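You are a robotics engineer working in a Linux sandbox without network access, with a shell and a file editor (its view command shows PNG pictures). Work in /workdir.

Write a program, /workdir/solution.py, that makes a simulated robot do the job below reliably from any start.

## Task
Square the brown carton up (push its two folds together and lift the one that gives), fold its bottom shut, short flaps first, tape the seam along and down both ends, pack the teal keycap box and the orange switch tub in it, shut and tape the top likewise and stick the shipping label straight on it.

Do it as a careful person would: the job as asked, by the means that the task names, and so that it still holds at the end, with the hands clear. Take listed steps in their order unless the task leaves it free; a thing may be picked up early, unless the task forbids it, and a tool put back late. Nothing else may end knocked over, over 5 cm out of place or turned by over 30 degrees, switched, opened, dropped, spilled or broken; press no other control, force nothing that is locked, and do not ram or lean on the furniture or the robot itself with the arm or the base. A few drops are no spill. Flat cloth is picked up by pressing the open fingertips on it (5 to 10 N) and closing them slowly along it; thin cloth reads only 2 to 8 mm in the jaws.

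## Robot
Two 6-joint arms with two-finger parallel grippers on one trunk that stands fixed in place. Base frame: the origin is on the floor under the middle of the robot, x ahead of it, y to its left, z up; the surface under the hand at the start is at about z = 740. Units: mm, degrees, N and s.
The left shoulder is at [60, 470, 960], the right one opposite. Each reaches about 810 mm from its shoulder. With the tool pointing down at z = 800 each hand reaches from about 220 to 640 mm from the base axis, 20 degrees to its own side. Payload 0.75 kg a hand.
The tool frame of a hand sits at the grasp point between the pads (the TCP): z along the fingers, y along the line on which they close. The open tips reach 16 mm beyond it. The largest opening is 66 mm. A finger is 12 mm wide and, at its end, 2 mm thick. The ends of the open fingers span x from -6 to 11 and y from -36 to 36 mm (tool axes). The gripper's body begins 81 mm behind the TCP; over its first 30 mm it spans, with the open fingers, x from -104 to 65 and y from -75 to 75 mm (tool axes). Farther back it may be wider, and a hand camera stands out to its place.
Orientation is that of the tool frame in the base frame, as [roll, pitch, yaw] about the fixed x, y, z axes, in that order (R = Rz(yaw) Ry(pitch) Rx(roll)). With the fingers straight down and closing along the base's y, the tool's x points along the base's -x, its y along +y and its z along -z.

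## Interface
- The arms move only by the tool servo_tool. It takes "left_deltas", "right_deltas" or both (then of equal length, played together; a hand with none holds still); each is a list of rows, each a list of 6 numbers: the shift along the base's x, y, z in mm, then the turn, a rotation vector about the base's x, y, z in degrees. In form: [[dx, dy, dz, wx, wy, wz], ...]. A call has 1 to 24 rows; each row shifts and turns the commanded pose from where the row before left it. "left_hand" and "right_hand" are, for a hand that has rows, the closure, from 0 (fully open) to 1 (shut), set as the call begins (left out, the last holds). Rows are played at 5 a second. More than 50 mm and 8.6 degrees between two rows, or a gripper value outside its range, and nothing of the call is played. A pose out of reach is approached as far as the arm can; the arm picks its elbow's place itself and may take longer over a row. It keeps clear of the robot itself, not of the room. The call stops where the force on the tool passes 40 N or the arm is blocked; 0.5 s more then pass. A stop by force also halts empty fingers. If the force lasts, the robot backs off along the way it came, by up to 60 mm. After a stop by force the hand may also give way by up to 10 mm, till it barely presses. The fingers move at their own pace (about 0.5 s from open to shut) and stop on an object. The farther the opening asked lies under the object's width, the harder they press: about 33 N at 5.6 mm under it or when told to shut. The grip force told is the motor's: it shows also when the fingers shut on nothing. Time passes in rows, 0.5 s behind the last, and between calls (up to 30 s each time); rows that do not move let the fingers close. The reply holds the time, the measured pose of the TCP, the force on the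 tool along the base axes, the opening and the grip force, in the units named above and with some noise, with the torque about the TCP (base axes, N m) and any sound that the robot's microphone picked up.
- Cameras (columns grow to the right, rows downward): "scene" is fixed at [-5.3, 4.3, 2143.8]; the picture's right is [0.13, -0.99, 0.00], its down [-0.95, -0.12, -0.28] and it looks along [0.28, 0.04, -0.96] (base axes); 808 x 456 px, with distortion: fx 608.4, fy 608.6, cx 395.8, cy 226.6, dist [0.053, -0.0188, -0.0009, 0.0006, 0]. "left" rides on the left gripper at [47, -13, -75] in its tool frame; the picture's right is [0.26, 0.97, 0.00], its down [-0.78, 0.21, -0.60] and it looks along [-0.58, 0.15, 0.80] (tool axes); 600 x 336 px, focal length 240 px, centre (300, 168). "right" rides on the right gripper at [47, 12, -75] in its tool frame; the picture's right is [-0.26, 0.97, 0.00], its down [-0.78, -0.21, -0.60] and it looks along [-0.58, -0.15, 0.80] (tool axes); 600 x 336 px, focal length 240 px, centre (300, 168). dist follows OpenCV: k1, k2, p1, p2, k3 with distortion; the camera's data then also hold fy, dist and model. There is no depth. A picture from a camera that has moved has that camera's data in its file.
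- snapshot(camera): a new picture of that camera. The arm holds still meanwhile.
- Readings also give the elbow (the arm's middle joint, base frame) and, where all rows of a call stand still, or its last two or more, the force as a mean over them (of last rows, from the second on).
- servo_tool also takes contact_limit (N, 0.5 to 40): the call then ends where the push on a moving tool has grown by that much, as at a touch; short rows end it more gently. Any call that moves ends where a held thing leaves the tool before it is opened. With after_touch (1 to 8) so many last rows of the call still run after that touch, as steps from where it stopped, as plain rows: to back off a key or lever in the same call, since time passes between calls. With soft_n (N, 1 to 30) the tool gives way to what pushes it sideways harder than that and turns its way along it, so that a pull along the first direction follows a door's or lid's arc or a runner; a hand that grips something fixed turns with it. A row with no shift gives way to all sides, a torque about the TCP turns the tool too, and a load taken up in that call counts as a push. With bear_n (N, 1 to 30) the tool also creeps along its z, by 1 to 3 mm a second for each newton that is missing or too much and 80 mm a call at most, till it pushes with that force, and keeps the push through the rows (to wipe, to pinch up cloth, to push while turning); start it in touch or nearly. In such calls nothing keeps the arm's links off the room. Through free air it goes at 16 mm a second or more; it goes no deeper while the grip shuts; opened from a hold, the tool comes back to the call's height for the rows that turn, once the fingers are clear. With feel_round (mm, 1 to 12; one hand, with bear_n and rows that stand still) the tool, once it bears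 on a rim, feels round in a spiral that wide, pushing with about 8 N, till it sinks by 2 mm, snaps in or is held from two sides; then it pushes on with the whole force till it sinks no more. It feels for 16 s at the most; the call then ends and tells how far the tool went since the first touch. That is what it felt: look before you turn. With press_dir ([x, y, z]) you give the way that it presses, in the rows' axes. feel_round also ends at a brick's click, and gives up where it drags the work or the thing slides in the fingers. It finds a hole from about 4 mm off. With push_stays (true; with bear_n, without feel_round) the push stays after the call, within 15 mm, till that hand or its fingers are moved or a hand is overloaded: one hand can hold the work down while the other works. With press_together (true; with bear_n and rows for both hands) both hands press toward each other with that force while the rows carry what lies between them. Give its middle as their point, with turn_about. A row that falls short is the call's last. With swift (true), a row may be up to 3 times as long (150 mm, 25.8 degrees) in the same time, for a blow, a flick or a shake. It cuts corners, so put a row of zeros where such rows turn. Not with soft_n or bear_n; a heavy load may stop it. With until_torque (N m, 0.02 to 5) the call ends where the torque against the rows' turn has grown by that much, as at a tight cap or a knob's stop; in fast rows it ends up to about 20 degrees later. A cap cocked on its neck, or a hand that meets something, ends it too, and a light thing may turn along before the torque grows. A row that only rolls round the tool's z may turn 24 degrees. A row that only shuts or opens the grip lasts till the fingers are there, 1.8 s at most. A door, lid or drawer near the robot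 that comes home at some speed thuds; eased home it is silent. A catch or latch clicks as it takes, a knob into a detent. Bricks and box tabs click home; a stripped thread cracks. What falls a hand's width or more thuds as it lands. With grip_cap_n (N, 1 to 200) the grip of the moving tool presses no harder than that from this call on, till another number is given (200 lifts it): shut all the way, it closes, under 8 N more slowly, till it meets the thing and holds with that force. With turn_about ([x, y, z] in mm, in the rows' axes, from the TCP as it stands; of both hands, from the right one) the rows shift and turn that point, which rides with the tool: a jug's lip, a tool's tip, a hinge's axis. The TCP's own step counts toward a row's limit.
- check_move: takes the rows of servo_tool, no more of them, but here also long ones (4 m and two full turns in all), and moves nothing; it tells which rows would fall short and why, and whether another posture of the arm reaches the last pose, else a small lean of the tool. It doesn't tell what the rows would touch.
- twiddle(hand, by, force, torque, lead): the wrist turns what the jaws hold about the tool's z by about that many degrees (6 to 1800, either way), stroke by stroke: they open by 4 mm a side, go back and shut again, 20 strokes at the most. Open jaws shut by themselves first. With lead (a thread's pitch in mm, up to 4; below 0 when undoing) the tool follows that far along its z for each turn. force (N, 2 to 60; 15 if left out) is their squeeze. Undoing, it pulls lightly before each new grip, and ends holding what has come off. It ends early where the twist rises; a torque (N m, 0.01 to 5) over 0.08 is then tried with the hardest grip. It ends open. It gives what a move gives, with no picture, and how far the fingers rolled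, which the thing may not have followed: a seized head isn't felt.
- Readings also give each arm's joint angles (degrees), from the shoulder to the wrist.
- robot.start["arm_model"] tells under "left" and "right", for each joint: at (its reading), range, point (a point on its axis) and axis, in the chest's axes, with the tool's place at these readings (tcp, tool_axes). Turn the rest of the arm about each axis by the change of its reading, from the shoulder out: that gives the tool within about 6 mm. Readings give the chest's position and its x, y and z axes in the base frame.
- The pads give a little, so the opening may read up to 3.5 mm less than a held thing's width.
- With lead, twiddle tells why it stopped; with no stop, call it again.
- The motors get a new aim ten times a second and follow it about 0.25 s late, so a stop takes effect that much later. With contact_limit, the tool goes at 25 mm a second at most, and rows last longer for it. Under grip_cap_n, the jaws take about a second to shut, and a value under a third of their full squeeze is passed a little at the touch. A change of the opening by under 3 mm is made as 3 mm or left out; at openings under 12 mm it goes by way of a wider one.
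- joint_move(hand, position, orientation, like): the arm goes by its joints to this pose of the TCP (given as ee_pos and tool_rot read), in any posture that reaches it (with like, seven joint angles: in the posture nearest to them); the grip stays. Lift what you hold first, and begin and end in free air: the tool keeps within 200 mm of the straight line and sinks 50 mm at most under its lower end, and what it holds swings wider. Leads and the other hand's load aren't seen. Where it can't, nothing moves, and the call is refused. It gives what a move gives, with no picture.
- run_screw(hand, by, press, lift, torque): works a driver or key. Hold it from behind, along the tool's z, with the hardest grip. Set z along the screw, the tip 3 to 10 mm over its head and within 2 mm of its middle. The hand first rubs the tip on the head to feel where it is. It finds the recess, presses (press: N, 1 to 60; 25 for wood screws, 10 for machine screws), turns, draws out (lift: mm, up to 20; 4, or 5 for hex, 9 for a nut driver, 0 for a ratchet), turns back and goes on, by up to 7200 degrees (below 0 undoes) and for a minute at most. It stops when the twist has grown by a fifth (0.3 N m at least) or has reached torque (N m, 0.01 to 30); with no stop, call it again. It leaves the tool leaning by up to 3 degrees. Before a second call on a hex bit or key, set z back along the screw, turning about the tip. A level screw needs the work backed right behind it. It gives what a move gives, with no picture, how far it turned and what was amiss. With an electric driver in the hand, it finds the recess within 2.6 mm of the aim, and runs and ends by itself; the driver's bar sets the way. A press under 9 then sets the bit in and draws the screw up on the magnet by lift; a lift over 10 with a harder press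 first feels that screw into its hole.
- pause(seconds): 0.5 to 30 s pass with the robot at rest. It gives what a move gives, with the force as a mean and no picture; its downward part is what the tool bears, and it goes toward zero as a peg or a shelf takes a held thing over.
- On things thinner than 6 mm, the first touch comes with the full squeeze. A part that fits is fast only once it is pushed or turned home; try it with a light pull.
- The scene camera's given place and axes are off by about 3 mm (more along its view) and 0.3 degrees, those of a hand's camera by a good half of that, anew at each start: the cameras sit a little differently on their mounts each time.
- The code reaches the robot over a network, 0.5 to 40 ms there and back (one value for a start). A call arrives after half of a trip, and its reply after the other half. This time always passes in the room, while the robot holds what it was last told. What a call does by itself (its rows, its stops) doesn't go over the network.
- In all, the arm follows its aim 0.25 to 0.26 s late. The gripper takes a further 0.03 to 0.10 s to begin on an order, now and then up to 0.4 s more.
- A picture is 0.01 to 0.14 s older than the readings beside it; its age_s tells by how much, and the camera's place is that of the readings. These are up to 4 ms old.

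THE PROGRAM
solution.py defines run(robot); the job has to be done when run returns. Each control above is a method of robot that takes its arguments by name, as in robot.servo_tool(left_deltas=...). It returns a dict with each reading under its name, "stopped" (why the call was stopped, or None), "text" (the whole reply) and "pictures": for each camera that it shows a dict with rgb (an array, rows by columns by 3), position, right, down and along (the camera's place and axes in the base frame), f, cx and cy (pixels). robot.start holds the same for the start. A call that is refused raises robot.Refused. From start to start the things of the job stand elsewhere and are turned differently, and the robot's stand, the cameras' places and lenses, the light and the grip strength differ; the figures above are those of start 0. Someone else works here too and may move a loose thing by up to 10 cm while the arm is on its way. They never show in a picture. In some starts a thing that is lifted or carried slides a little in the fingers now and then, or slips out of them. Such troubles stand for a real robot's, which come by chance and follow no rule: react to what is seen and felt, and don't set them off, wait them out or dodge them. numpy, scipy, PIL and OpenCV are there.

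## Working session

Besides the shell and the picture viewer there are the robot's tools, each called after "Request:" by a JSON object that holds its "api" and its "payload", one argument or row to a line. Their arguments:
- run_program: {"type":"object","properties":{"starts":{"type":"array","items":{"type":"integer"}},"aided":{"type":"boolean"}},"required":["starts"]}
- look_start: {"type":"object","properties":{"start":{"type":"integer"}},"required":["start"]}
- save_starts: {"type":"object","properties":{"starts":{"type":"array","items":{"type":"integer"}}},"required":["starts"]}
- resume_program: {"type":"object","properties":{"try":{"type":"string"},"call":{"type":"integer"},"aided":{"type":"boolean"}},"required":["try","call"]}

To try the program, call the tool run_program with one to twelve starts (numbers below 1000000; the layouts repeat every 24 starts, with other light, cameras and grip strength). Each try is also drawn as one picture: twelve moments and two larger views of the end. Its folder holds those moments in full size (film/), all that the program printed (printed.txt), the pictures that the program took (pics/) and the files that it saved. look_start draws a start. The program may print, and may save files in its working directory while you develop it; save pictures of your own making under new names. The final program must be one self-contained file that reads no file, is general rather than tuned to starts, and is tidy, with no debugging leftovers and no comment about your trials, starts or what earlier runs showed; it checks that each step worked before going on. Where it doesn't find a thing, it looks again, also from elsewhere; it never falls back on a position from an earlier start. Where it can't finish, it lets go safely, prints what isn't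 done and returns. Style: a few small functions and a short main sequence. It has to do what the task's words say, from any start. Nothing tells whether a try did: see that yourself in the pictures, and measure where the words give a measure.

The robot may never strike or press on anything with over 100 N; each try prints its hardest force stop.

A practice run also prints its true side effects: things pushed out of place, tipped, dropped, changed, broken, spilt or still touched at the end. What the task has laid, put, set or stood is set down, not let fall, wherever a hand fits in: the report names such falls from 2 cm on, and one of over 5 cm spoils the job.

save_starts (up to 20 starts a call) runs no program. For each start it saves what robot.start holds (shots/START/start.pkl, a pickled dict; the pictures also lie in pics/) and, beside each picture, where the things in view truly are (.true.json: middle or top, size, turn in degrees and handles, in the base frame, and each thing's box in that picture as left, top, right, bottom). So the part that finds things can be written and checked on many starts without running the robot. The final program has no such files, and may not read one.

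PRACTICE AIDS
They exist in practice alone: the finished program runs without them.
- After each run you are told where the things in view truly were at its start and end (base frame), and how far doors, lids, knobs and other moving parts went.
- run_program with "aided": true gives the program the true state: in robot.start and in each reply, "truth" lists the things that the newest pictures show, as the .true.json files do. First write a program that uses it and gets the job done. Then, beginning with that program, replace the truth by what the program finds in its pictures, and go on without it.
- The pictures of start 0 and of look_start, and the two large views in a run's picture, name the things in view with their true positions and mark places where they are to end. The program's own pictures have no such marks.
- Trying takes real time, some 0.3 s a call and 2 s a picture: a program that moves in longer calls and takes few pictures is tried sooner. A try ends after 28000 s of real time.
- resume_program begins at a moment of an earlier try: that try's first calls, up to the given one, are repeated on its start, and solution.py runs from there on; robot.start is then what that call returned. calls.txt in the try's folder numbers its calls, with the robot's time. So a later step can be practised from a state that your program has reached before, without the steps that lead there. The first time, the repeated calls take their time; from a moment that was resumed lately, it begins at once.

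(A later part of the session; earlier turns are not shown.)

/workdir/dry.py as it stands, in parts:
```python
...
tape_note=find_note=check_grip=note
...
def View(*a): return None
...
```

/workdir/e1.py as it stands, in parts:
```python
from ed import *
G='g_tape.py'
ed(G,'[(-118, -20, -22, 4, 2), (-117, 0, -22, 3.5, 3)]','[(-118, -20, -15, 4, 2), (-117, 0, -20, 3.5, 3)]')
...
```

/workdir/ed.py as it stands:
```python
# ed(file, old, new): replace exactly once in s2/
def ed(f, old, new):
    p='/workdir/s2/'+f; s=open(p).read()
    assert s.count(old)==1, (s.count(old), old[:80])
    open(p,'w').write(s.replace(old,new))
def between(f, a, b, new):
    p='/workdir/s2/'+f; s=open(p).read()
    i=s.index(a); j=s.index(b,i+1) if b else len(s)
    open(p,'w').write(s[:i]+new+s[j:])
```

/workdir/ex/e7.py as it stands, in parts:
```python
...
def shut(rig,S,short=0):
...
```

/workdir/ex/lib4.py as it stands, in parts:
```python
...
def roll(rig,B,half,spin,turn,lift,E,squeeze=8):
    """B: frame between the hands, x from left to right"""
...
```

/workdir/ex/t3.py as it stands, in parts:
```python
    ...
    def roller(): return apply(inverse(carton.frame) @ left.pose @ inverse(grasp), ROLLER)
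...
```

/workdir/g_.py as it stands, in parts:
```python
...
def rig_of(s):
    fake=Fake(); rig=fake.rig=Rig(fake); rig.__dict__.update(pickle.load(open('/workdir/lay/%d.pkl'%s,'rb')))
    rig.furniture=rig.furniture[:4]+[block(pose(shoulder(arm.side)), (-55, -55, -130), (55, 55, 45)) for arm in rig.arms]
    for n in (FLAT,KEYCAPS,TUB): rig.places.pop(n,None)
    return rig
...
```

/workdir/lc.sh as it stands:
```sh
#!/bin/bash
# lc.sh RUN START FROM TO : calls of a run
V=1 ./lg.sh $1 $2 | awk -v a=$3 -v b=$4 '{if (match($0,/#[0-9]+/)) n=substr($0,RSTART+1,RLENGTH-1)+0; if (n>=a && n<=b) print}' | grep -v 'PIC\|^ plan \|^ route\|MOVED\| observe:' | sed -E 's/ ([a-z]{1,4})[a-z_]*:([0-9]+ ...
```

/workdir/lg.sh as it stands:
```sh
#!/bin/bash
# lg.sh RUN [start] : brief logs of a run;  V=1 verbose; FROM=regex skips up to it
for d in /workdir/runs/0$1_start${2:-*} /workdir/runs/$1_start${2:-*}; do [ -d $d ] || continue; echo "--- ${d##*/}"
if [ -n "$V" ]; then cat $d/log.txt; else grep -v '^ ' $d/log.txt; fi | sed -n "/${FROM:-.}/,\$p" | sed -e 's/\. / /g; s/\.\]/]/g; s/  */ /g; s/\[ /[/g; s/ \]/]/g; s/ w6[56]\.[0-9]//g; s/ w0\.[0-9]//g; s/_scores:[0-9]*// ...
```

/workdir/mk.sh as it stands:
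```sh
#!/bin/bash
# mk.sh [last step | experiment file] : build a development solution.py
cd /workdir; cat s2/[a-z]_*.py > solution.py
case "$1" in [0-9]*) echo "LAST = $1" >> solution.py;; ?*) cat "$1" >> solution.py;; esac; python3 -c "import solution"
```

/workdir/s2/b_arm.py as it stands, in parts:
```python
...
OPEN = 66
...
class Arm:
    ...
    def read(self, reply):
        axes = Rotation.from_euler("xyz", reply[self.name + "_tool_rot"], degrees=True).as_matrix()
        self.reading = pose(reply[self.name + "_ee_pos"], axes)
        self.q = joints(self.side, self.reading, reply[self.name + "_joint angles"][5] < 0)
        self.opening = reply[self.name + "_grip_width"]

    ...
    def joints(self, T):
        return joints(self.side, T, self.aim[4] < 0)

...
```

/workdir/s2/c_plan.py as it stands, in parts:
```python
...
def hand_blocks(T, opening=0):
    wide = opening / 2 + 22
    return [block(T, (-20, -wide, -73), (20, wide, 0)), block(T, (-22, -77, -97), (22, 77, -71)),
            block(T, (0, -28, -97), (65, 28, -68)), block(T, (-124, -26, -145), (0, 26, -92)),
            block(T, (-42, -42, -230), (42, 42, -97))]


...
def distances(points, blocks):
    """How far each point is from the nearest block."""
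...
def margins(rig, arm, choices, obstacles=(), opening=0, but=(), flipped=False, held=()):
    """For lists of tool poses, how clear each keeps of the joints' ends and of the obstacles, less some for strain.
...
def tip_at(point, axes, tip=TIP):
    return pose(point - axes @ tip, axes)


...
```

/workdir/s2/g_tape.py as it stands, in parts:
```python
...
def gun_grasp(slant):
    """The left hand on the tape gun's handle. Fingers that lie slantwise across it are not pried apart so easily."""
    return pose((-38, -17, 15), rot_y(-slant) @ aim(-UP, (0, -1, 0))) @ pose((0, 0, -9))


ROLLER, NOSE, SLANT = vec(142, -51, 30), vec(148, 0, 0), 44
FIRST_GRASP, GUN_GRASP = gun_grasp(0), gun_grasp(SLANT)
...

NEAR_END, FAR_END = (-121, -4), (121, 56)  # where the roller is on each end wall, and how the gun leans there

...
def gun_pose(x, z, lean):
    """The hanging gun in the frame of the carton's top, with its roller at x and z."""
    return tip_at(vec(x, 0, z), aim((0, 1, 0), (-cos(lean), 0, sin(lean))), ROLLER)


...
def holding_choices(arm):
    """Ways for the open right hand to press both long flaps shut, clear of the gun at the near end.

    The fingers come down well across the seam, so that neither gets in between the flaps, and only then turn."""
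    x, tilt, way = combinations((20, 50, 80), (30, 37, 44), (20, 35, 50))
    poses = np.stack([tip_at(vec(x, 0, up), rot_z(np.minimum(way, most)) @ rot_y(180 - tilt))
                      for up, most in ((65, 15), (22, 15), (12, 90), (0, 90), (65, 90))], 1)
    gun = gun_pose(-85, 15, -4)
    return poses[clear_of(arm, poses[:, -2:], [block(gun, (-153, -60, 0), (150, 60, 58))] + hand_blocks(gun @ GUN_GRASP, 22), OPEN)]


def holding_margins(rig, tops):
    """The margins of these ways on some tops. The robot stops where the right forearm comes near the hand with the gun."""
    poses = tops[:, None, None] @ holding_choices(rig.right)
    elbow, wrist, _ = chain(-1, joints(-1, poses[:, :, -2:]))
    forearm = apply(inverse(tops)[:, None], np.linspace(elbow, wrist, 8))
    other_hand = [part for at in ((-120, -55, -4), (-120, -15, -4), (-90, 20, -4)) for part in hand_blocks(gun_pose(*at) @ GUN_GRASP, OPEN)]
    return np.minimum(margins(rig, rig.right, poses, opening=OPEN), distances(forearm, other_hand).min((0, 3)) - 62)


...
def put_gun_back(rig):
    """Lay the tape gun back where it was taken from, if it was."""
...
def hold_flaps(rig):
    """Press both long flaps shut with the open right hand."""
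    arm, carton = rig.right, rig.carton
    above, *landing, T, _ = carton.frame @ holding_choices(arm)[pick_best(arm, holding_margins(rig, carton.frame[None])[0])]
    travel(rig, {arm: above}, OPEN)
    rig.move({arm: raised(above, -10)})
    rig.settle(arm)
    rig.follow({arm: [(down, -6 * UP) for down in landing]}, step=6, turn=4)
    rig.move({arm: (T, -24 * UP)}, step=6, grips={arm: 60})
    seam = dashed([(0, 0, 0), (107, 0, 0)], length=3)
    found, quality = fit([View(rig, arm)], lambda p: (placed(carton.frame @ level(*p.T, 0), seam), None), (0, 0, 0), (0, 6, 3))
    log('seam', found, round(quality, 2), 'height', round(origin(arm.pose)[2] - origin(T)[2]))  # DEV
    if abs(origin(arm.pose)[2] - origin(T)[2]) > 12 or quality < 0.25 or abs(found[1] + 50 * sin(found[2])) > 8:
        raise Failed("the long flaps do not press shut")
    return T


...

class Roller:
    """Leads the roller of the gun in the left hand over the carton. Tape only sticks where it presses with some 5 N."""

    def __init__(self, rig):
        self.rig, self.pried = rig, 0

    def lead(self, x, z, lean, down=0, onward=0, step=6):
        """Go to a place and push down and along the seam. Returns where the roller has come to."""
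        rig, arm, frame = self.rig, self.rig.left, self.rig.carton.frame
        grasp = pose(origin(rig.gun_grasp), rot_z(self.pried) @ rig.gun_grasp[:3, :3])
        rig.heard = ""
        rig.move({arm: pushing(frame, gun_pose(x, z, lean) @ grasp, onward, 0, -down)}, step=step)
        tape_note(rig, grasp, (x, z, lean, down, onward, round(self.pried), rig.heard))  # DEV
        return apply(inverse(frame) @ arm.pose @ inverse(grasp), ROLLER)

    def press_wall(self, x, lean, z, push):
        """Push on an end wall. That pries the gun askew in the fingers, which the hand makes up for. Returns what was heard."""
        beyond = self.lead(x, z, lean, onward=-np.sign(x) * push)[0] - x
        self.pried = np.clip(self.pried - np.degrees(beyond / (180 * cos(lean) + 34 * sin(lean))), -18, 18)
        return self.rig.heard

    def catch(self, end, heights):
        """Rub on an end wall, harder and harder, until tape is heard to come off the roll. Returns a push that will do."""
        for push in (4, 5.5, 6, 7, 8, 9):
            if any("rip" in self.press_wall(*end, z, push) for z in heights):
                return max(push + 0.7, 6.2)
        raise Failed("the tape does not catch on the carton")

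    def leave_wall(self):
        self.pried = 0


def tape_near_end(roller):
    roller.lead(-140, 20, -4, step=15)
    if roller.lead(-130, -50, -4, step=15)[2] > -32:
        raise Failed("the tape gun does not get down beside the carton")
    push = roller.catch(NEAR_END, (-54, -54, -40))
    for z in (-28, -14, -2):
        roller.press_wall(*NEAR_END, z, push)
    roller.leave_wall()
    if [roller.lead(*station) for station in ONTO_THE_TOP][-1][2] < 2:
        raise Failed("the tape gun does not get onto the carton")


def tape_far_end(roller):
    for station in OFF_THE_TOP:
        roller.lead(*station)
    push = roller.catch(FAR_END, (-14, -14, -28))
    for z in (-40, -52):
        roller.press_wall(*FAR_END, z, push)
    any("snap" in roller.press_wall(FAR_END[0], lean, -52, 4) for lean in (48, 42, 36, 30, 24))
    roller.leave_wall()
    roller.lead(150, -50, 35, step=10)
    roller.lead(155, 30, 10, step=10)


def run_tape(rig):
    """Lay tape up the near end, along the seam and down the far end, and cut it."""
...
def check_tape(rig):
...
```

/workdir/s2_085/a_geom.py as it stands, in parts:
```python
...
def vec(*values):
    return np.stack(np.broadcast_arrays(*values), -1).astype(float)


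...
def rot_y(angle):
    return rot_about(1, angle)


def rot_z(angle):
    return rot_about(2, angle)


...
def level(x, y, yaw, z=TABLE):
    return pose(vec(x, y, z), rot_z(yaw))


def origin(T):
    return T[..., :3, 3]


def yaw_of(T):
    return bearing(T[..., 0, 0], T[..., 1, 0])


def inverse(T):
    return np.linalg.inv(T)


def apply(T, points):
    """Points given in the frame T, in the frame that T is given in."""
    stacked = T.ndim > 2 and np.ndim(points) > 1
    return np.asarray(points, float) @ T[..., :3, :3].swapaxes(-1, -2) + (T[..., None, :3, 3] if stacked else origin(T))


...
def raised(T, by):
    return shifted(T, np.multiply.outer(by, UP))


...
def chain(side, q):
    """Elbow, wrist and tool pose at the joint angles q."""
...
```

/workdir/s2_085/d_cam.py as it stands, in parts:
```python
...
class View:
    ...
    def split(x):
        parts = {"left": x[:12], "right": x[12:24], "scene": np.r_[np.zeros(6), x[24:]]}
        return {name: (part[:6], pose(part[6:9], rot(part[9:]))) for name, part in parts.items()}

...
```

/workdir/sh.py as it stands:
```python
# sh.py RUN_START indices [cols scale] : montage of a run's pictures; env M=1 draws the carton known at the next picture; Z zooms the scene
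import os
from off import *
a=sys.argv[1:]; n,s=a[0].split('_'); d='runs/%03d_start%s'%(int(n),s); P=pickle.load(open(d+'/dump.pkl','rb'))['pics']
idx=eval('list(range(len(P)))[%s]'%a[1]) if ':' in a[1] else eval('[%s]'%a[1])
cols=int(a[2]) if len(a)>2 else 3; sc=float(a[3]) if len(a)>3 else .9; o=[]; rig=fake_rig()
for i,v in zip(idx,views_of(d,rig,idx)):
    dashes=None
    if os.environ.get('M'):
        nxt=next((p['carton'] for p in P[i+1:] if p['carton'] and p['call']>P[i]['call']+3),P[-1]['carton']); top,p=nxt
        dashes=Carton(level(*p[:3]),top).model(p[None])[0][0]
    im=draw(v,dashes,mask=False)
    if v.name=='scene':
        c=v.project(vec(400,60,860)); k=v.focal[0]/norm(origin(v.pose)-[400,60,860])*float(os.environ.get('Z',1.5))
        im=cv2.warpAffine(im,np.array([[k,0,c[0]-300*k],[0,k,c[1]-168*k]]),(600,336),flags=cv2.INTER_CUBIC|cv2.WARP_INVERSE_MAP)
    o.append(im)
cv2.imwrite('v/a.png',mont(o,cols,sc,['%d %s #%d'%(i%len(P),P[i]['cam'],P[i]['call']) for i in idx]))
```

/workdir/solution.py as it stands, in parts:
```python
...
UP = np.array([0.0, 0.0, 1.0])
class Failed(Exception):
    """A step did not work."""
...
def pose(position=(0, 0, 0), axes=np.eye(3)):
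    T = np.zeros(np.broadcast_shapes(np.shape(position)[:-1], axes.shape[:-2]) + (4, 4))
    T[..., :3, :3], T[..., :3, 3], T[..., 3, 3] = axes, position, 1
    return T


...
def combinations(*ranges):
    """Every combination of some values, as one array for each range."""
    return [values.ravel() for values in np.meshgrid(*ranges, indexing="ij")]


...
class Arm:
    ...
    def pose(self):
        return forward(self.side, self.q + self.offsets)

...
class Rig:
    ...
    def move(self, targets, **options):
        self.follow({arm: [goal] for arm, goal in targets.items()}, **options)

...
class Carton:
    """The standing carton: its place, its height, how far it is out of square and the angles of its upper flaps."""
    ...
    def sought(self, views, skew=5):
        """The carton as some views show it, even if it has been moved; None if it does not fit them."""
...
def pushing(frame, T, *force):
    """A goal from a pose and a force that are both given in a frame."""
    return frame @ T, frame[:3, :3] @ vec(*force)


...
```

```bash
cd /workdir && ./lg.sh 93 | tail -n +6; grep "^ roller" runs/093_start4/log.txt
```

```text
carton #361 P0 q0.36 [407 37 42 4 91 52 88 52] 
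site taping [406 35] 44 [18, 18] score 9 here 9
find tape gun m0.61 q0.39 [512 539] 11 err [1.7 2.4] 0.2
gun q0.46 [-3.7 1.5 -0.6 0.1 -7 0.6] true [7.1 -4 1.5] roller err [-0.6 -3.4 2.2]
== measured call 388 t 622 cpu 7 grip 19.5 MB 354
seam [0 -7.3 4.6] 0.33 height 2
TROUBLE tape_seam the tape does not catch on the carton #414 [('tape_near_end', 1923), ('catch', 1913)]
TROUBLE run the tape does not catch on the carton #417 [('tape_near_end', 1923), ('catch', 1913)]
 roller (-140, 20, -4, 0, 0, 0, '') [-139.    3.   16.] -4 T[-144.   -0.   15.]-4 w21.9
 roller (-130, -50, -4, 0, 0, 0, '') [-129.    3.  -55.] -4 T[-132.   -3.  -55.]-4 w21.9
 roller (-121, -54, -4, 0, np.int64(4), 0, '') [-109.   -1.  -56.] -5 T[-113.   -4.  -58.]-4 w21.9
 roller (-121, -54, -4, 0, np.int64(4), -4, '') [-113.    0.  -55.] -5 T[-116.   -5.  -56.]-4 w22.4
 roller (-121, -40, -4, 0, np.int64(4), -7, '') [-115.   -0.  -43.] -4 T[-115.   -4.  -44.]-4 w23.0
 roller (-121, -54, -4, 0, np.float64(5.5), -8, '') [-115.    0.  -56.] -4 T[-113.   -4.  -57.]-5 w23.6
 roller (-121, -54, -4, 0, np.float64(5.5), -10, '') [-120.    0.  -57.] -4 T[-115.   -1.  -57.]-6 w23.9
 roller (-121, -40, -4, 0, np.float64(5.5), -11, '') [-119.    1.  -43.] -4 T[-113.   -1.  -42.]-6 w24.2
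 roller (-121, -54, -4, 0, np.int64(6), -11, '') [-121.    1.  -58.] -4 T[-114.   -0.  -56.]-6 w24.3
 roller (-121, -54, -4, 0, np.int64(6), -11, '') [-121.    1.  -58.] -4 T[-114.   -0.  -57.]-6 w24.3
 roller (-121, -40, -4, 0, np.int64(6), -11, '') [-118.    2.  -43.] -5 T[-114.   -0.  -42.]-6 w24.8
 roller (-121, -54, -4, 0, np.int64(7), -12, '') [-118.    0.  -55.] -4 T[-116.   -2.  -56.]-6 w25.5
 roller (-121, -54, -4, 0, np.int64(7), -13, '') [-119.   -2.  -56.] -4 T[-114.   -2.  -56.]-6 w26.0
 roller (-121, -40, -4, 0, np.int64(7), -14, '') [-116.   -0.  -44.] -4 T[-114.   -1.  -44.]-6 w27.1
 roller (-121, -54, -4, 0, np.int64(8), -15, '') [-118.    0.  -57.] -4 T[-115.    3.  -58.]-6 w28.1
 roller (-121, -54, -4, 0, np.int64(8), -17, '') [-117.    2.  -60.] -4 T[-114.    4.  -61.]-6 w29.3
 roller (-121, -40, -4, 0, np.int64(8), -18, '') [-118.    1.  -44.] -4 T[-113.    4.  -45.]-6 w30.2
 roller (-121, -54, -4, 0, np.int64(9), -18, '') [-117.    1.  -58.] -4 T[-113.    5.  -58.]-6 w30.7
 roller (-121, -54, -4, 0, np.int64(9), -18, '') [-116.    1.  -58.] -4 T[-115.    5.  -60.]-6 w30.9
 roller (-121, -40, -4, 0, np.int64(9), -18, '') [-113.    1.  -43.] -5 T[-114.    5.  -45.]-5 w31.8
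```

```bash
cd /workdir && W=170 ./lc.sh 93 4 388 404 | grep -v roller; grep "^ roller" runs/087_start4/log.txt | cut -c1-120 | head -40; ls runs/093_start4/film
```

```text
 #388 stag2301 slip[8 -4 2] C349,94,-138 bbf=49 bw=92 fbf=52 lbf=88 lw=87 rbf=88 rw=87
== measured call 388 t 622 cpu 7 grip 19.5 MB 354
 #389 hold1864 r[439 64 989] e[0 1 0] F[-8 -12 -2] slip[8 -4 2] C349,94,-138 bbf=49 bw=92 fbf=52 lbf=88 lw=87 rbf=88 rw=87
 #390 hold1865 r[441 64 978] e[1 0 -1] F[2 2 3] slip[8 -4 1] C349,94,-138 bbf=49 bw=92 fbf=52 lbf=88 lw=87 rbf=88 rw=87
 #391 hold1866 r[439 63 979] e[0 0 0] F[8 13 1] slip[8 -4 1] C349,94,-138 bbf=49 bw=92 fbf=52 lbf=88 lw=87 rbf=88 rw=87
 #392 hold1867 r[445 61 941] e[2 -1 5] F[-10 -11 3] slip[7 -4 2] C355,90,-133 bbf=73 bw=92 fbf=75 lbf=89 lw=87 rbf=89 rw=87
 #393 hold1868 r[446 62 926] e[2 0 2] F[3 3 21] w59.1 slip[7 -4 2] C354,90,-133 bbf=90 bw=92 fbf=90 lbf=90 lw=87 rbf=90 rw=87
seam [0 -7.3 4.6] 0.33 height 2
 #395 tape1920 l[271 -95 1113] e[-1 1 -4] F[-4 14 -10] w21.9 slip[7 -3 1] C354,91,-133 bbf=90 bw=92 fbf=90 lbf=90 lw=87 rw=87
 #396 tape1921 l[279 -89 1041] e[-1 0 -5] F[4 -15 -1] w21.9 slip[8 -3 2] C354,91,-133 bbf=90 bw=92 fbf=90 lbf=90 lw=87 rw=87
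 #397 pres1904 l[294 -79 1039] e[8 4 -4] F[2 -16 -2] w21.9 slip[7 -4 2] C354,91,-133 bbf=90 bw=92 fbf=90 lbf=90 lw=87 rw=87
 #398 pres1904 l[292 -80 1041] e[6 3 -2] F[-4 9 -6] w22.4 slip[8 -3 1] C354,91,-133 bbf=90 bw=92 fbf=90 lbf=90 lw=87 rw=87
 #399 pres1904 l[291 -81 1054] e[5 2 -3] F[-4 9 -8] w23.0 slip[7 -4 2] C354,91,-133 bbf=90 bw=92 fbf=90 lbf=90 lw=87 rw=87
 #400 pres1904 l[291 -81 1040] e[5 1 -3] F[-2 -1 0] w23.6 slip[7 -4 2] C354,91,-133 bbf=90 bw=92 fbf=90 lbf=90 lw=87 rw=87
 #401 pres1904 l[288 -83 1039] e[2 0 -3] F[-7 8 -8] w23.9 slip[7 -4 2] C354,91,-133 bbf=90 bw=92 fbf=90 lbf=90 lw=87 rw=87
 #402 pres1904 l[287 -83 1053] e[1 0 -3] F[-6 9 -9] w24.2 slip[7 -4 2] C354,91,-133 bbf=90 bw=92 fbf=90 lbf=90 lw=87 rw=87
 #403 pres1904 l[286 -84 1039] e[0 -1 -4] F[-3 -5 0] w24.3 slip[7 -4 2] C354,91,-133 bbf=90 bw=92 fbf=90 lbf=90 lw=87 rw=87
 #404 pres1904 l[286 -84 1039] e[0 -1 -4] F[-3 -5 0] w24.3 slip[7 -4 2] C354,91,-133 bbf=90 bw=92 fbf=90 lbf=90 lw=87 rw=87
 roller (-140, 20, -4, 0, 0, '') [-140.    3.   19.] -4 T[-142.   -2.   17.]-4 w21.9
 roller (-130, -50, -4, 0, 0, '') [-129.    5.  -53.] -5 T[-134.    0.  -56.]-4 w21.9
 roller (-122, -50, -4, 0.5, 0, '') [-122.   -1.  -48.] -4 T[-125.   -5.  -49.]-4 w21.9
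 roller (-122, -38, -4, 1, 0, '') [-119.   -1.  -36.] -4 T[-123.   -6.  -39.]-4 w21.9
 roller (-119, -52, -4, 1, 0, '') [-119.   -0.  -47.] -4 T[-122.   -3.  -49.]-4 w21.9
 roller (-119, -38, -4, 1.5, 0, '') [-118.   -0.  -37.] -4 T[-124.   -3.  -39.]-3 w21.9
 roller (-118, -52, -4, 1.5, 0, '') [-118.   -1.  -47.] -4 T[-123.   -4.  -50.]-3 w21.9
 roller (-118, -38, -4, 2, 0, '') [-117.   -0.  -37.] -4 T[-122.   -3.  -40.]-3 w21.9
 roller (-117, -52, -4, 2, 0, '') [-117.   -1.  -49.] -4 T[-123.   -4.  -52.]-3 w21.9
 roller (-117, -38, -4, 2.5, 0, '') [-117.    0.  -35.] -4 T[-122.   -3.  -38.]-3 w21.9
 roller (-117, -52, -4, 2.5, 0, '') [-117.   -1.  -47.] -4 T[-123.   -6.  -49.]-3 w21.9
 roller (-117, -38, -4, 3, 0, '') [-114.   -0.  -33.] -4 T[-122.   -4.  -37.]-2 w22.0
 roller (-114, -52, -4, 3, 0, '') [-114.   -1.  -49.] -4 T[-123.   -5.  -53.]-2 w22.0
 roller (-114, -38, -4, 3.5, 0, '') [-112.   -0.  -35.] -4 T[-123.   -5.  -39.]-2 w22.1
 roller (-112, -52, -4, 3.5, 0, '') [-111.   -1.  -49.] -4 T[-123.   -6.  -53.]-1 w22.2
 roller (-111, -38, -4, 4, 0, '') [-108.   -0.  -35.] -5 T[-123.   -3.  -41.]-1 w22.4
 roller (-108, -52, -4, 4, 0, '') [-106.   -2.  -48.] -4 T[-121.   -4.  -54.]0 w22.6
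 roller (-106, -38, -4, 4.5, 0, '') [-103.   -1.  -37.] -4 T[-122.   -3.  -44.]1 w22.8
 roller (-103, -52, -4, 4.5, 0, '') [-101.   -1.  -50.] -5 T[-123.   -3.  -56.]2 w23.0
 roller (-101, -38, -4, 5, 0, ' rip') [-98.  -1. -37.] -5 T[-122.   -3.  -44.]2 w23.2
 roller (-98, -52, -4, 5, 0, '') [-97.  -3. -47.] -5 T[-122.   -5.  -55.]3 w23.2
 roller (-97, -38, -4, 5.5, 0, '') [-97.  -1. -36.] -4 T[-121.   -5.  -44.]2 w23.3
 roller (-97, -24, -4, 5.5, 0, ' rip') [-97.  -0. -23.] -4 T[-123.   -2.  -31.]3 w23.3
 roller (-97, -10, -4, 5.5, 0, ' rip') [-96.  -1.  -9.] -4 T[-121.   -4.  -16.]3 w23.4
 roller (-96, 2, -4, 5.5, 0, ' rip') [-94.  -2.   7.] -4 T[-120.   -3.   -1.]3 w23.4
 roller (-126, 5, -4, 0, 0, '') [-126.   -1.    8.] -4 T[-132.   -5.    3.]-3 w21.8
 roller (-126, 28, -4, 0, 0, '') [-129.   -1.   31.] -4 T[-135.   -4.   25.]-2 w21.8
 roller (-98, 28, -4, 0, 0, '') [-99.   0.  28.] -4 T[-104.   -4.   23.]-3 w21.8
 roller (-96, 10, -4, 0, -9, '') [-100.   -3.   14.] -3 T[-103.   -4.   10.]-3 w21.9
 roller (-75, 9, 0, 0, -12, ' rip') [-81.  -3.  14.] 0 T[-85.  -6.   9.]1 w21.8
 roller (-25, 10, 9, 1, -17, ' rip, rip') [-21.  -0.  13.] 8 T[-26.  -0.  10.]9 w21.8
 roller (40, 10, 10, 1, -17, ' rip, rip') [43.  1. 14.] 9 T[41.  0. 10.]9 w21.8
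 roller (85, 10, 11, 1, -17, ' rip') [89.  0. 13.] 10 T[85.  0.  9.]10 w21.8
 roller (85, 90, 10, 0, 0, '') [87.  1. 93.] 10 T[83. -0. 89.]10 w21.8
00_552s.png
01_570s.png
02_570s.png
03_582s.png
04_613s.png
05_613s.png
06_613s.png
07_619s.png
08_652s.png
09_658s.png
10_658s.png
11_658s.png
```

```bash
cd /workdir && cat > /tmp/q.py <<'E'
import sys; sys.argv=['x']
exec(open('g_.py').read().split("if __name__=='__main__':\n  for")[0])
def main():
    rig=rig_of(4)
    for top in (170,98):
      for site in (level(406,35,44),level(406,35,40),level(406,5,44),level(380,35,44)):
        F=raised(site,top); out=[]
        for x,tilt,way in itertools.product((50,65,80),(37,44),(25,30,35,42)):
            T=F@tip_at(vec(x,0,0),rot_z(way)@rot_y(180-tilt)); P=np.stack([T,raised(T,65)])
            e,w,_=chain(-1,joints(-1,P)); fa=apply(inverse(F),np.linspace(e,w,8))
            oh=[p for at in ((-120,-55,0),(-120,-15,0),(-90,20,-4)) for p in hand_blocks(gun_pose(*at)@GUN_GRASP,OPEN)]
            m=margins(rig,rig.right,P[None],opening=66)[0]; d=distances(fa,oh).min(0)
            if m>0: out.append('%d/%d/%d:%d,%d'%(x,tilt,way,*d))
        print(top,origin(site)[:2],yaw_of(site).round(),' '.join(out))
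main()
E
python3 /tmp/q.py; sed -n '/^class View/,/^def fit/p' s2/d_cam.py | head -120; sed -n '/^def fit(/,/^def [a-z_]*(.*/p' s2/d_cam.py s2/e_see.py
```

```text
170 [406.  35.] 44.0 50/37/25:37,39 50/37/30:46,49 50/37/35:54,57 50/37/42:67,67 50/44/25:44,40 50/44/30:56,51 50/44/35:67,63 50/44/42:80,78 65/37/25:37,40 65/37/30:47,48 65/37/35:57,56 65/37/42:69,67 65/44/25:48,42 65/44/30:58,55 65/44/35:68,65 65/44/42:81,78 80/37/25:42,38 80/37/30:50,47 80/44/25:49,44 80/44/30:59,55 80/44/35:69,65 80/44/42:82,79
170 [406.  35.] 40.0 50/37/25:40,39 50/37/30:49,50 50/37/35:58,60 50/37/42:70,71 50/44/25:44,40 50/44/30:56,51 50/44/35:69,63 50/44/42:83,80 65/37/25:40,43 65/37/30:50,51 65/37/35:60,59 65/37/42:74,70 65/44/25:51,42 65/44/30:61,55 65/44/35:71,68 65/44/42:84,81 80/37/25:45,41 80/37/30:56,51 80/37/35:64,60 80/44/25:51,48 80/44/30:62,58 80/44/35:72,68 80/44/42:87,82
170 [406.   5.] 44.0 50/37/25:35,39 50/37/30:44,49 50/37/35:53,57 50/37/42:65,67 50/44/25:44,40 50/44/30:55,51 50/44/35:65,63 50/44/42:77,77 65/37/25:36,40 65/37/30:45,48 65/37/35:55,55 65/37/42:65,67 65/44/25:45,42 65/44/30:55,54 65/44/35:65,64 65/44/42:77,76 80/37/25:39,39 80/37/30:47,48 80/37/35:55,56 80/37/42:65,65 80/44/25:46,43 80/44/30:56,54 80/44/35:65,63 80/44/42:77,77
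170 [380.  35.] 44.0 50/37/25:38,39 50/37/30:47,50 50/37/35:56,59 50/37/42:68,69 50/44/25:44,40 50/44/30:56,51 50/44/35:68,63 50/44/42:81,80 65/37/25:39,42 65/37/30:49,50 65/37/35:58,58 65/37/42:71,69 65/44/25:48,42 65/44/30:59,55 65/44/35:68,67 65/44/42:82,80 80/37/25:44,41 80/37/30:53,50 80/37/35:61,59 80/37/42:71,71 80/44/25:49,46 80/44/30:60,57 80/44/35:71,66 80/44/42:83,80
98 [406.  35.] 44.0 50/37/25:36,39 50/37/30:46,50 50/37/35:54,60 50/37/42:67,70 50/44/25:44,40 50/44/30:56,51 50/44/35:66,63 50/44/42:79,79 65/37/25:37,44 65/37/30:47,51 65/37/35:57,59 65/37/42:69,69 65/44/25:45,42 65/44/30:56,55 65/44/35:66,66 65/44/42:80,79 80/37/25:42,42 80/37/30:50,51 80/37/35:58,59 80/37/42:68,70 80/44/25:46,46 80/44/30:57,56 80/44/35:68,65 80/44/42:80,79
98 [406.  35.] 40.0 50/37/25:40,39 50/37/30:49,50 50/37/35:57,60 50/37/42:70,73 50/44/25:44,40 50/44/30:56,51 50/44/35:69,63 50/44/42:82,80 65/37/25:40,47 65/37/30:50,54 65/37/35:60,62 65/37/42:74,73 65/44/25:48,42 65/44/30:59,55 65/44/35:69,68 65/44/42:83,82 80/37/25:45,45 80/37/30:56,54 80/37/35:64,63 80/37/42:74,75 80/44/25:49,49 80/44/30:60,59 80/44/35:71,69 80/44/42:86,82
98 [406.   5.] 44.0 50/37/25:35,38 50/37/30:44,45 50/37/35:53,52 50/37/42:66,62 50/44/25:43,40 50/44/30:54,51 50/44/35:64,63 50/44/42:77,74 65/37/25:36,39 65/37/30:46,46 65/37/35:56,54 65/37/42:66,64 65/44/25:43,42 65/44/30:54,55 65/44/35:64,64 65/44/42:77,76 80/37/25:41,41 80/37/30:49,49 80/37/35:56,57 80/37/42:66,67 80/44/25:44,45 80/44/30:55,55 80/44/35:65,64 80/44/42:77,77
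98 [380.  35.] 44.0 50/37/25:38,39 50/37/30:47,50 50/37/35:56,60 50/37/42:68,70 50/44/25:44,40 50/44/30:56,51 50/44/35:67,63 50/44/42:80,80 65/37/25:39,47 65/37/30:49,54 65/37/35:59,61 65/37/42:72,72 65/44/25:46,42 65/44/30:57,55 65/44/35:67,68 65/44/42:81,80 80/37/25:44,45 80/37/30:54,54 80/37/35:62,62 80/37/42:71,75 80/44/25:47,48 80/44/30:58,58 80/44/35:70,67 80/44/42:82,81
class View:
    """A picture and the pose of the camera that took it."""

    def __init__(self, rig, arm=None):
        self.arm, self.name = arm, arm.name if arm else "scene"
        data = rig.robot.snapshot(camera=self.name)["pictures"][self.name]
        self.given, self.q = camera_pose(data), arm.q if arm else None
        self.rgb = np.ascontiguousarray(data["rgb"])
        self.focal, self.centre = vec(data["f"], data.get("fy", data["f"])), vec(data["cx"], data["cy"])
        self.dist = np.array(data.get("dist", np.zeros(5)), float)
        self.pose = self.place(arm.offsets, arm.mount) if arm else self.place(None, rig.scene_mount)
        self.free, self.cache = self.free_of_arms(rig), {}
        keep(rig, self)  # DEV

    def place(self, offsets, mount):
        """The camera's pose under a calibration of its arm (if it has one) and its mount."""
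        if self.arm is None:
            return self.given @ mount
        on_tool = inverse(forward(self.arm.side, self.q)) @ self.given
        return forward(self.arm.side, self.q + offsets) @ on_tool @ mount

    def free_of_arms(self, rig):
        """A mask of the pixels that no arm hides."""
        corners, parts = vec(*combinations(*[(-1, 1)] * 3)), []
        for arm in rig.arms:
            if arm is self.arm:
                section = [(-9, -2, 18), (13, -2, 18), (13, 6, 18), (-28, -2, -70), (20, -2, -60), (26, 30, -50), (0, 45, -70)]
                parts += [apply(arm.pose, (section + vec(0, arm.opening / 2, 0)) * (1, side, 1)) for side in (1, -1)]
            else:
                parts += [apply(T, corners * half) for T, half in arm_blocks(arm)[:7]]
        mask = np.ones(self.rgb.shape[:2], np.uint8)
        for points in parts:
            points = points[apply(inverse(self.pose), points)[:, 2] > 5]
            if len(points) > 2:
                cv2.fillConvexPoly(mask, cv2.convexHull(self.project(points).astype(np.int32)), 0)
        return mask

    def project(self, points):
        x, y, depth = np.moveaxis(apply(inverse(self.pose), points), -1, 0)
        x, y = x / np.maximum(depth, 1), y / np.maximum(depth, 1)
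        if self.dist.any():
            (k1, k2, p1, p2, k3), r = self.dist, np.minimum(x * x + y * y, 2)
            gain = 1 + r * (k1 + r * (k2 + r * k3))
            x, y = x * gain + 2 * p1 * x * y + p2 * (r + 2 * x * x), y * gain + p1 * (r + 2 * y * y) + 2 * p2 * x * y
        return np.clip(np.stack([x, y], -1) * self.focal + self.centre, -2e4, 2e4)

    def rays(self, pixels):
        """Unit rays through pixels, in the camera's axes."""
        flat = ((np.reshape(pixels, (-1, 2)) - self.centre) / self.focal).reshape(-1, 1, 2)
        flat = cv2.undistortPoints(flat, np.eye(3), self.dist).reshape(-1, 2)
        return unit(np.c_[flat, np.ones(len(flat))])

    def sample(self, image, points):
        """The image's values where a grid of points shows; zero outside the picture."""
        return cv2.remap(image, self.project(points).astype(np.float32), None, cv2.INTER_LINEAR)


def grid(low, high, height, cell):
    """Points of a level rectangle, x along the columns and y along the rows."""
    return vec(*np.meshgrid(np.arange(low[0], high[0], cell), np.arange(low[1], high[1], cell)), height)


# ---------------------------------------------------------------- calibration

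PRINTED_LEVELS = TABLE + vec(32, 62, 75)  # the printed tops of the keycap box, the tub and the label
ARM_SPREAD = vec(1, .5, .7, 3, 2, 3, 1.3, 1.3, 1.0, .17, .17, .17)
SCENE_SPREAD = vec(2.5, 2.5, 4, .25, .25, .25)


def features(view):
    """Rays, rough places and descriptors of the marks that a view shows on the table."""
    low, height = vec(200, -450), TABLE + 40
    points = grid(low, (850, 650), height, 1.0)
    gray = cv2.cvtColor(view.rgb, cv2.COLOR_RGB2GRAY)
    seen = cv2.erode(view.sample(np.ones_like(gray), points), np.ones((9, 9), np.uint8))
    sift = cv2.SIFT_create(contrastThreshold=0.015, enable_precise_upscale=True)
    top = view.sample(gray, points)
    marks = list({mark.pt: mark for mark in sift.detect(top, seen)}.values())
    for mark in marks:
        mark.angle = 0
    marks, descriptors = sift.compute(top, marks)
    if len(marks) < 2:
        return None
    places = np.c_[np.array([mark.pt for mark in marks]) + low, np.full(len(marks), height)]
    return view.rays(view.project(places)), places, descriptors


def matches(views):
    """For each mark that two views share: the views' numbers and their rays to it."""
    found, pairs = [features(view) for view in views], []
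    for i, j in itertools.combinations(range(len(views)), 2):
        if found[i] is None or found[j] is None:
            continue
        (rays_i, at_i, text_i), (rays_j, at_j, text_j) = found[i], found[j]
        for best, second in cv2.BFMatcher().knnMatch(text_i, text_j, k=2):
            a, b = best.queryIdx, best.trainIdx
            if best.distance < min(0.7 * second.distance, 220) and norm(at_i[a] - at_j[b]) < 120:
                pairs.append((i, j, rays_i[a], rays_j[b]))
    if len(pairs) < 150:
        raise Failed("the cameras show too little to calibrate the arms")
    return [np.array(column) for column in zip(*pairs)]


def meeting(poses, i, j, rays_i, rays_j):
    """How far pairs of rays miss (pixels), at what height they meet, and pixels per mm of that height."""
    a = np.einsum("nij,nj->ni", poses[i, :3, :3], rays_i)
    b = np.einsum("nij,nj->ni", poses[j, :3, :3], rays_j)
    base = poses[j, :3, 3] - poses[i, :3, 3]
    across_a, across_b = np.cross(base, a), np.cross(base, b)
    miss = 240 * (across_a * b).sum(1) / np.sqrt((across_a ** 2 + across_b ** 2).sum(1) + 1e-9)
    c = (a * b).sum(1)
    far = ((base * a).sum(1) - c * (base * b).sum(1)) / (1 - c * c + 1e-6)
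    return miss, poses[i, 2, 3] + far * a[:, 2], 120 * np.sqrt(np.maximum(1 - c * c, 0)) / np.maximum(far, 100)


def soft(errors, scale):
    """Residuals that count outliers little."""
    return np.sign(errors) * np.sqrt(np.log1p((errors / scale) ** 2))


def fit(views, model, guess, spans, groups=((0, 1, 2),), sizes=(), doubt=lambda tries: 0):
    """The parameters near a guess under which a model's dashes lie on edges, and how well they then do (0 to 1)."""
    best, chance = np.array(guess, float), np.random.default_rng(0)
    for share, slack in ((1, 6), (.4, 4), (.2, 2), (.08, 1), (.04, 1)):
        for group in map(list, groups):
            tries = np.tile(best, (60 if len(group) == 1 else 1200 if share == 1 else 300, 1))
            tries[1:, group] += np.take(spans, group) * share * chance.uniform(-1, 1, (len(tries) - 1, len(group)))
            total, seen = support(views, *model(tries), sizes, slack)
            winner = (total - doubt(tries)).argmax()
            best = tries[winner]
    return best, total[winner] / (seen[winner] + 10)


def dashed(*lines, length=12):
```

```bash
cd /workdir && cat > /tmp/e.py <<'E'
from ed import *
ed('g_tape.py','combinations((20, 50, 80), (30, 37, 44), (20, 35, 50))','combinations((35, 50, 65), (37, 44), (38, 44))')
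ed('g_tape.py','((65, 15), (22, 15), (12, 90), (0, 90), (65, 90))','((65, 24), (26, 24), (16, 90), (0, 90), (65, 90))')
ed('g_tape.py','((-120, -55, -4), (-120, -15, -4), (-90, 20, -4))','((-120, -55, 0), (-120, -15, 0), (-90, 20, -4))')
ed('g_tape.py','distances(forearm, other_hand).min((0, 3)) - 62)','distances(forearm, other_hand).min((0, 3)) - 66)')
ed('g_tape.py','[(down, -6 * UP) for down in landing]','[(down, -3 * UP) for down in landing]')
between('g_tape.py','    seam = dashed','    return T\n','''    shut = Carton(carton.frame, carton.top, carton.skew, [90] * 4).sought([View(rig), View(rig, arm), View(rig, rig.left)])
    if not shut or abs(origin(arm.pose)[2] - origin(T)[2]) > 10:
        raise Failed("the long flaps do not press shut")
    carton.frame = shut.frame
''')
ed('g_tape.py','NEAR_END, FAR_END = (-121, -4), (121, 56)  # where the roller is on each end wall, and how the gun leans there',
 'NEAR_END, FAR_END = (-1, 1), (1, 56)  # the end walls: which side they are on, and how the gun leans there')
between('g_tape.py','class Roller:','def tape_near_end(','''class Roller:
    """Leads the roller of the gun in the left hand over the carton. Tape only sticks where it presses with some 5 N.

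    Pushing on an end wall pries the gun askew in the fingers. Their opening tells how far, and the hand makes up for it."""

    def __init__(self, rig):
        self.rig, self.snug = rig, rig.left.opening

    def grasp(self, side):
        pried = side * np.interp(self.rig.left.opening - self.snug, (0.1, 0.5, 1.2, 2.4, 4), (0, 3.5, 6.5, 9, 11))
        return pose(origin(self.rig.gun_grasp), rot_z(-pried) @ self.rig.gun_grasp[:3, :3])

    def place(self, side=0):
        return apply(inverse(self.rig.carton.frame) @ self.rig.left.pose @ inverse(self.grasp(side)), ROLLER)

    def lead(self, x, z, lean, down=0, onward=0, step=6, side=0):
        """Go to a place and push down and along the seam. Returns where the roller has come to."""
        rig = self.rig
        rig.heard = ""
        rig.move({rig.left: pushing(rig.carton.frame, gun_pose(x, z, lean) @ self.grasp(side), onward, 0, -down)}, step=step)
        tape_note(rig, self.grasp(side), (round(x), z, lean, down, float(onward), rig.heard))  # DEV
        return self.place(side)

    def press_wall(self, side, lean, z, push):
        """Roll along an end wall. Returns what was heard."""
        self.lead(side * np.clip(side * self.place(side)[0], 110, 124), z, lean, onward=-side * push, side=side)
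        return self.rig.heard

    def catch(self, end, heights):
        """Rub on an end wall, harder and harder, until tape is heard to come off the roll. Returns a push that will do."""
        for push in (4, 5, 6, 7, 8):
            if any("rip" in self.press_wall(*end, z, push) for z in heights):
                return max(push + 0.5, 5.5)
        raise Failed("the tape does not catch on the carton")


''')
ed('g_tape.py','''        roller.press_wall(*NEAR_END, z, push)
    roller.leave_wall()
''','''        roller.press_wall(*NEAR_END, z, push)
''')
ed('g_tape.py','''(48, 42, 36, 30, 24))
    roller.leave_wall()
''','''(48, 42, 36, 30, 24))
''')
ed('g_tape.py','(-54, -54, -40)','(-54, -54, -36)')
E
python3 /tmp/e.py;  ./mk.sh 6 && echo "TRIES = 1" >> solution.py && LAST=6 python3 dry.py 4 | tail -3; cat > ex/t4.py <<'E'

def experiment(rig):
    run_tape(rig); put_gun_back(rig); check_tape(rig)
E
./mk.sh ex/t4.py
```

```text
    site taping_scores:1770 [406.  35.] 44 margins [18, 16] score 9 here -1004
    site taping_scores:1770 [406.  35.] 44 margins [18, 16] score 9 here 9
    calls 210 cpu 5 
```

```bash
cd /workdir && sed -i 's/rot_z(-pried) @ self.rig.gun_grasp/rot_z(pried) @ self.rig.gun_grasp/' s2/g_tape.py && ./mk.sh ex/t4.py
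```

```text
(no output)
```

Request:
{"api": "resume_program", "payload": {
  "try": "093_start4",
  "call": 388,
  "aided": true
}}

```text
start 4: the program ran to its end; ended at 733 s after 63 calls; force stops 0; side effects: none; picture: runs/094_start4/film.png
truly, at the start (base frame, mm): teal keycap box middle [411.0, -232.0, 756.0], turned -144.0 degrees; brown carton inside top [414.0, 258.0, 818.0], turned -54.0 degrees; orange switch tub middle [457.0, -50.0, 771.0], turned 177.0 degrees; shipping label middle [634.0, -122.0, 815.0], turned -101.0 degrees; brown carton left bottom flap middle [363.0, 259.0, 748.0], turned to 0.0 degrees (shut 90.0, open 0.0); brown carton left wall middle [428.0, 306.0, 748.0], turned to 2.0 degrees (shut 90.0, open 0.0); brown carton front bottom flap middle [378.0, 232.0, 742.0], turned to 0.0 degrees (shut 90.0, open 0.0); brown carton left top flap middle [493.0, 353.0, 748.0], turned to 0.0 degrees (shut 90.0, open 0.0); brown carton front top flap middle [513.0, 331.0, 742.0], turned to 0.0 degrees (shut 90.0, open 0.0); brown carton back bottom flap middle [466.0, 111.0, 751.0], turned to 0.0 degrees (shut 90.0, open 0.0); brown carton back wall middle [534.0, 160.0, 751.0], turned to 178.0 degrees (shut 90.0, open 0.0); brown carton back top flap middle [602.0, 209.0, 751.0], turned to 0.0 degrees (shut 90.0, open 0.0); blue tape gun middle [504.0, 537.0, 769.0], turned 11.0 degrees
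truly, at the end (base frame, mm): brown carton middle [349.0, 91.0, 861.0], turned -136.0 degrees; teal keycap box middle [419.0, -338.0, 756.0], turned 179.0 degrees; brown carton inside top [402.0, 35.0, 901.0], turned -136.0 degrees; orange switch tub middle [580.0, -338.0, 771.0], turned 135.0 degrees; shipping label middle [634.0, -122.0, 815.0], turned -101.0 degrees; brown carton right bottom flap middle [351.0, -15.0, 903.0], turned to 90.0 degrees (shut 90.0, open 0.0); brown carton left bottom flap middle [449.0, 82.0, 903.0], turned to 90.0 degrees (shut 90.0, open 0.0); brown carton right wall middle [323.0, -41.0, 861.0], turned to 87.4 degrees (shut 90.0, open 0.0); brown carton left wall middle [477.0, 107.0, 861.0], turned to 87.4 degrees (shut 90.0, open 0.0); brown carton back bottom flap middle [424.0, 3.0, 907.0], turned to 90.3 degrees (shut 90.0, open 0.0); brown carton front bottom flap middle [376.0, 63.0, 907.0], turned to 90.1 degrees (shut 90.0, open 0.0); brown carton back wall middle [451.0, -25.0, 861.0], turned to 92.6 degrees (shut 90.0, open 0.0); brown carton right top flap middle [322.0, -41.0, 782.0], turned to -0.0 degrees (shut 90.0, open 0.0); brown carton left top flap middle [477.0, 107.0, 782.0], turned to 0.3 degrees (shut 90.0, open 0.0); brown carton front top flap middle [350.0, 91.0, 778.0], turned to 0.4 degrees (shut 90.0, open 0.0); brown carton back top flap middle [450.0, -24.0, 778.0], turned to 1.0 degrees (shut 90.0, open 0.0)
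truly, parts that move: brown carton left bottom flap turns from 90 (shut) to 0 (open) degrees: 0 at the start, 0 to 90 on the way, 90 at the end; brown carton left wall turns from 90 (shut) to 0 (open) degrees: 2 at the start, 2 to 88.2 on the way, 87.4 at the end; brown carton front bottom flap turns from 90 (shut) to 0 (open) degrees: 0 at the start, 0 to 90.3 on the way, 90.1 at the end; brown carton left top flap turns from 90 (shut) to 0 (open) degrees: 0 at the start, 0 to 0.3 on the way, 0.3 at the end; brown carton front top flap turns from 90 (shut) to 0 (open) degrees: 0 at the start, -0.9 to 1.8 on the way, 0.4 at the end; brown carton back bottom flap turns from 90 (shut) to 0 (open) degrees: 0 at the start, 0 to 90.3 on the way, 90.3 at the end; brown carton back wall turns from 90 (shut) to 0 (open) degrees: 178 at the start, 91.8 to 178 on the way, 92.6 at the end; brown carton back top flap turns from 90 (shut) to 0 (open) degrees: 0 at the start, -1 to 8 on the way, 1 at the end
```

```bash
cd /workdir && ./lg.sh 94; grep "^ roller" runs/094_start4/log.txt
```

```text
--- 094_start4
resumed /workdir/runs/093_start4/state_621.90.pkl 621.9
carton #395 P0 q0.26 [410 35 45 6 90 90 90 90] 
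== pinned call 420 t 674 cpu 4 grip 20.4 MB 288
carton #451 P3 q0.24 [409 35 43 4 90 90 90 90] 
tape [70 72 59 61 63 64 59 57 55 55 54 53 31 29] [0.7 0.7 0.7 0.2 0.2]
 roller (-140, 20, -4, 0, 0.0, '') [-139.    4.   17.] -4 T[-144.    1.   16.]-3 w21.9
 roller (-130, -50, -4, 0, 0.0, '') [-129.    4.  -55.] -4 T[-132.   -0.  -55.]-4 w21.9
 roller (-124, -54, 1, 0, 4.0, '') [-114.    1.  -58.] 0 T[-122.   -3.  -58.]1 w22.0
 roller (-114, -54, 1, 0, 4.0, '') [-116.    1.  -58.] 2 T[-121.   -3.  -59.]3 w22.2
 roller (-116, -36, 1, 0, 4.0, '') [-119.    2.  -40.] 3 T[-124.   -2.  -41.]4 w22.7
 roller (-119, -54, 1, 0, 5.0, '') [-121.    2.  -57.] 2 T[-122.    0.  -58.]2 w23.1
 roller (-121, -54, 1, 0, 5.0, '') [-121.    3.  -57.] 1 T[-123.    1.  -58.]1 w23.1
 roller (-121, -36, 1, 0, 5.0, ' rip') [-122.    2.  -39.] 1 T[-123.    1.  -40.]1 w23.4
 roller (-122, -28, 1, 0, 5.5, '') [-122.    2.  -31.] 1 T[-124.   -1.  -32.]2 w23.6
 roller (-122, -14, 1, 0, 5.5, ' rip') [-122.    2.  -18.] 1 T[-122.    0.  -19.]1 w23.9
 roller (-122, -2, 1, 0, 5.5, '') [-122.    2.   -6.] 2 T[-124.    2.   -7.]2 w24.2
 roller (-126, 2, -4, 0, 0.0, '') [-124.    3.    0.] -4 T[-130.    3.   -4.]-3 w21.9
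 roller (-126, 26, -4, 0, 0.0, '') [-126.    3.   24.] -4 T[-131.    1.   20.]-3 w21.9
 roller (-98, 26, -4, 0, 0.0, '') [-98.   3.  22.] -4 T[-104.    2.   18.]-3 w21.9
 roller (-96, 10, -4, 9, 0.0, ' rip') [-100.    0.   13.] -4 T[-102.    4.    9.]-4 w22.0
 roller (-75, 9, 0, 12, 1.0, ' rip') [-74.  -1.  13.] 0 T[-74.   3.  10.]-1 w21.9
 roller (-25, 10, 9, 17, 1.0, ' rip, rip') [-25.  -2.  12.] 9 T[-30.   1.  10.]9 w21.9
 roller (40, 10, 10, 17, 1.0, ' rip') [40. -2. 12.] 10 T[34.  2. 10.]11 w21.9
 roller (85, 10, 11, 17, 1.0, ' rip') [89.  1. 12.] 10 T[83.  6. 10.]11 w21.9
 roller (100, 10, 22, 13, 0.0, '') [96.  1. 10.] 22 T[89.  7.  9.]23 w22.0
 roller (112, 12, 42, 3, 0.0, ' rip') [118.   3.   5.] 41 T[112.   8.   5.]41 w21.9
 roller (126, 4, 56, 0, 0.0, '') [127.   2.   1.] 56 T[124.   7.   0.]55 w21.9
 roller (126, -12, 56, 0, 0.0, '') [127.   2. -15.] 56 T[123.   7. -15.]56 w21.9
 roller (124, -14, 56, 0, -4.0, '') [126.   3. -27.] 54 T[121.   7. -26.]55 w22.3
 roller (124, -14, 56, 0, -4.0, '') [129.   3. -27.] 52 T[120.  11. -24.]53 w23.3
 roller (124, -28, 56, 0, -4.0, ' rip') [128.   2. -29.] 55 T[121.   8. -28.]56 w23.4
 roller (124, -40, 56, 0, -5.5, '') [128.   1. -40.] 56 T[120.   8. -37.]57 w23.5
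 roller (124, -52, 56, 0, -5.5, ' rip') [127.   1. -52.] 56 T[120.   8. -49.]57 w23.5
 roller (124, -52, 48, 0, -4.0, '') [128.   2. -54.] 48 T[120.  11. -51.]49 w23.6
 roller (124, -52, 42, 0, -4.0, '') [129.   2. -53.] 42 T[122.  11. -52.]43 w23.6
 roller (124, -52, 36, 0, -4.0, ' snap') [130.   1. -52.] 36 T[123.  10. -51.]36 w23.6
 roller (150, -50, 35, 0, 0.0, '') [151.   2. -50.] 35 T[168.  12. -59.]28 w23.6
 roller (155, 30, 10, 0, 0.0, '') [156.   3.  27.] 10 T[170.   3.  24.]5 w23.1
```

```bash
cd /workdir && python3 sh.py 94_4 -3:
```

```text
(no output)
```

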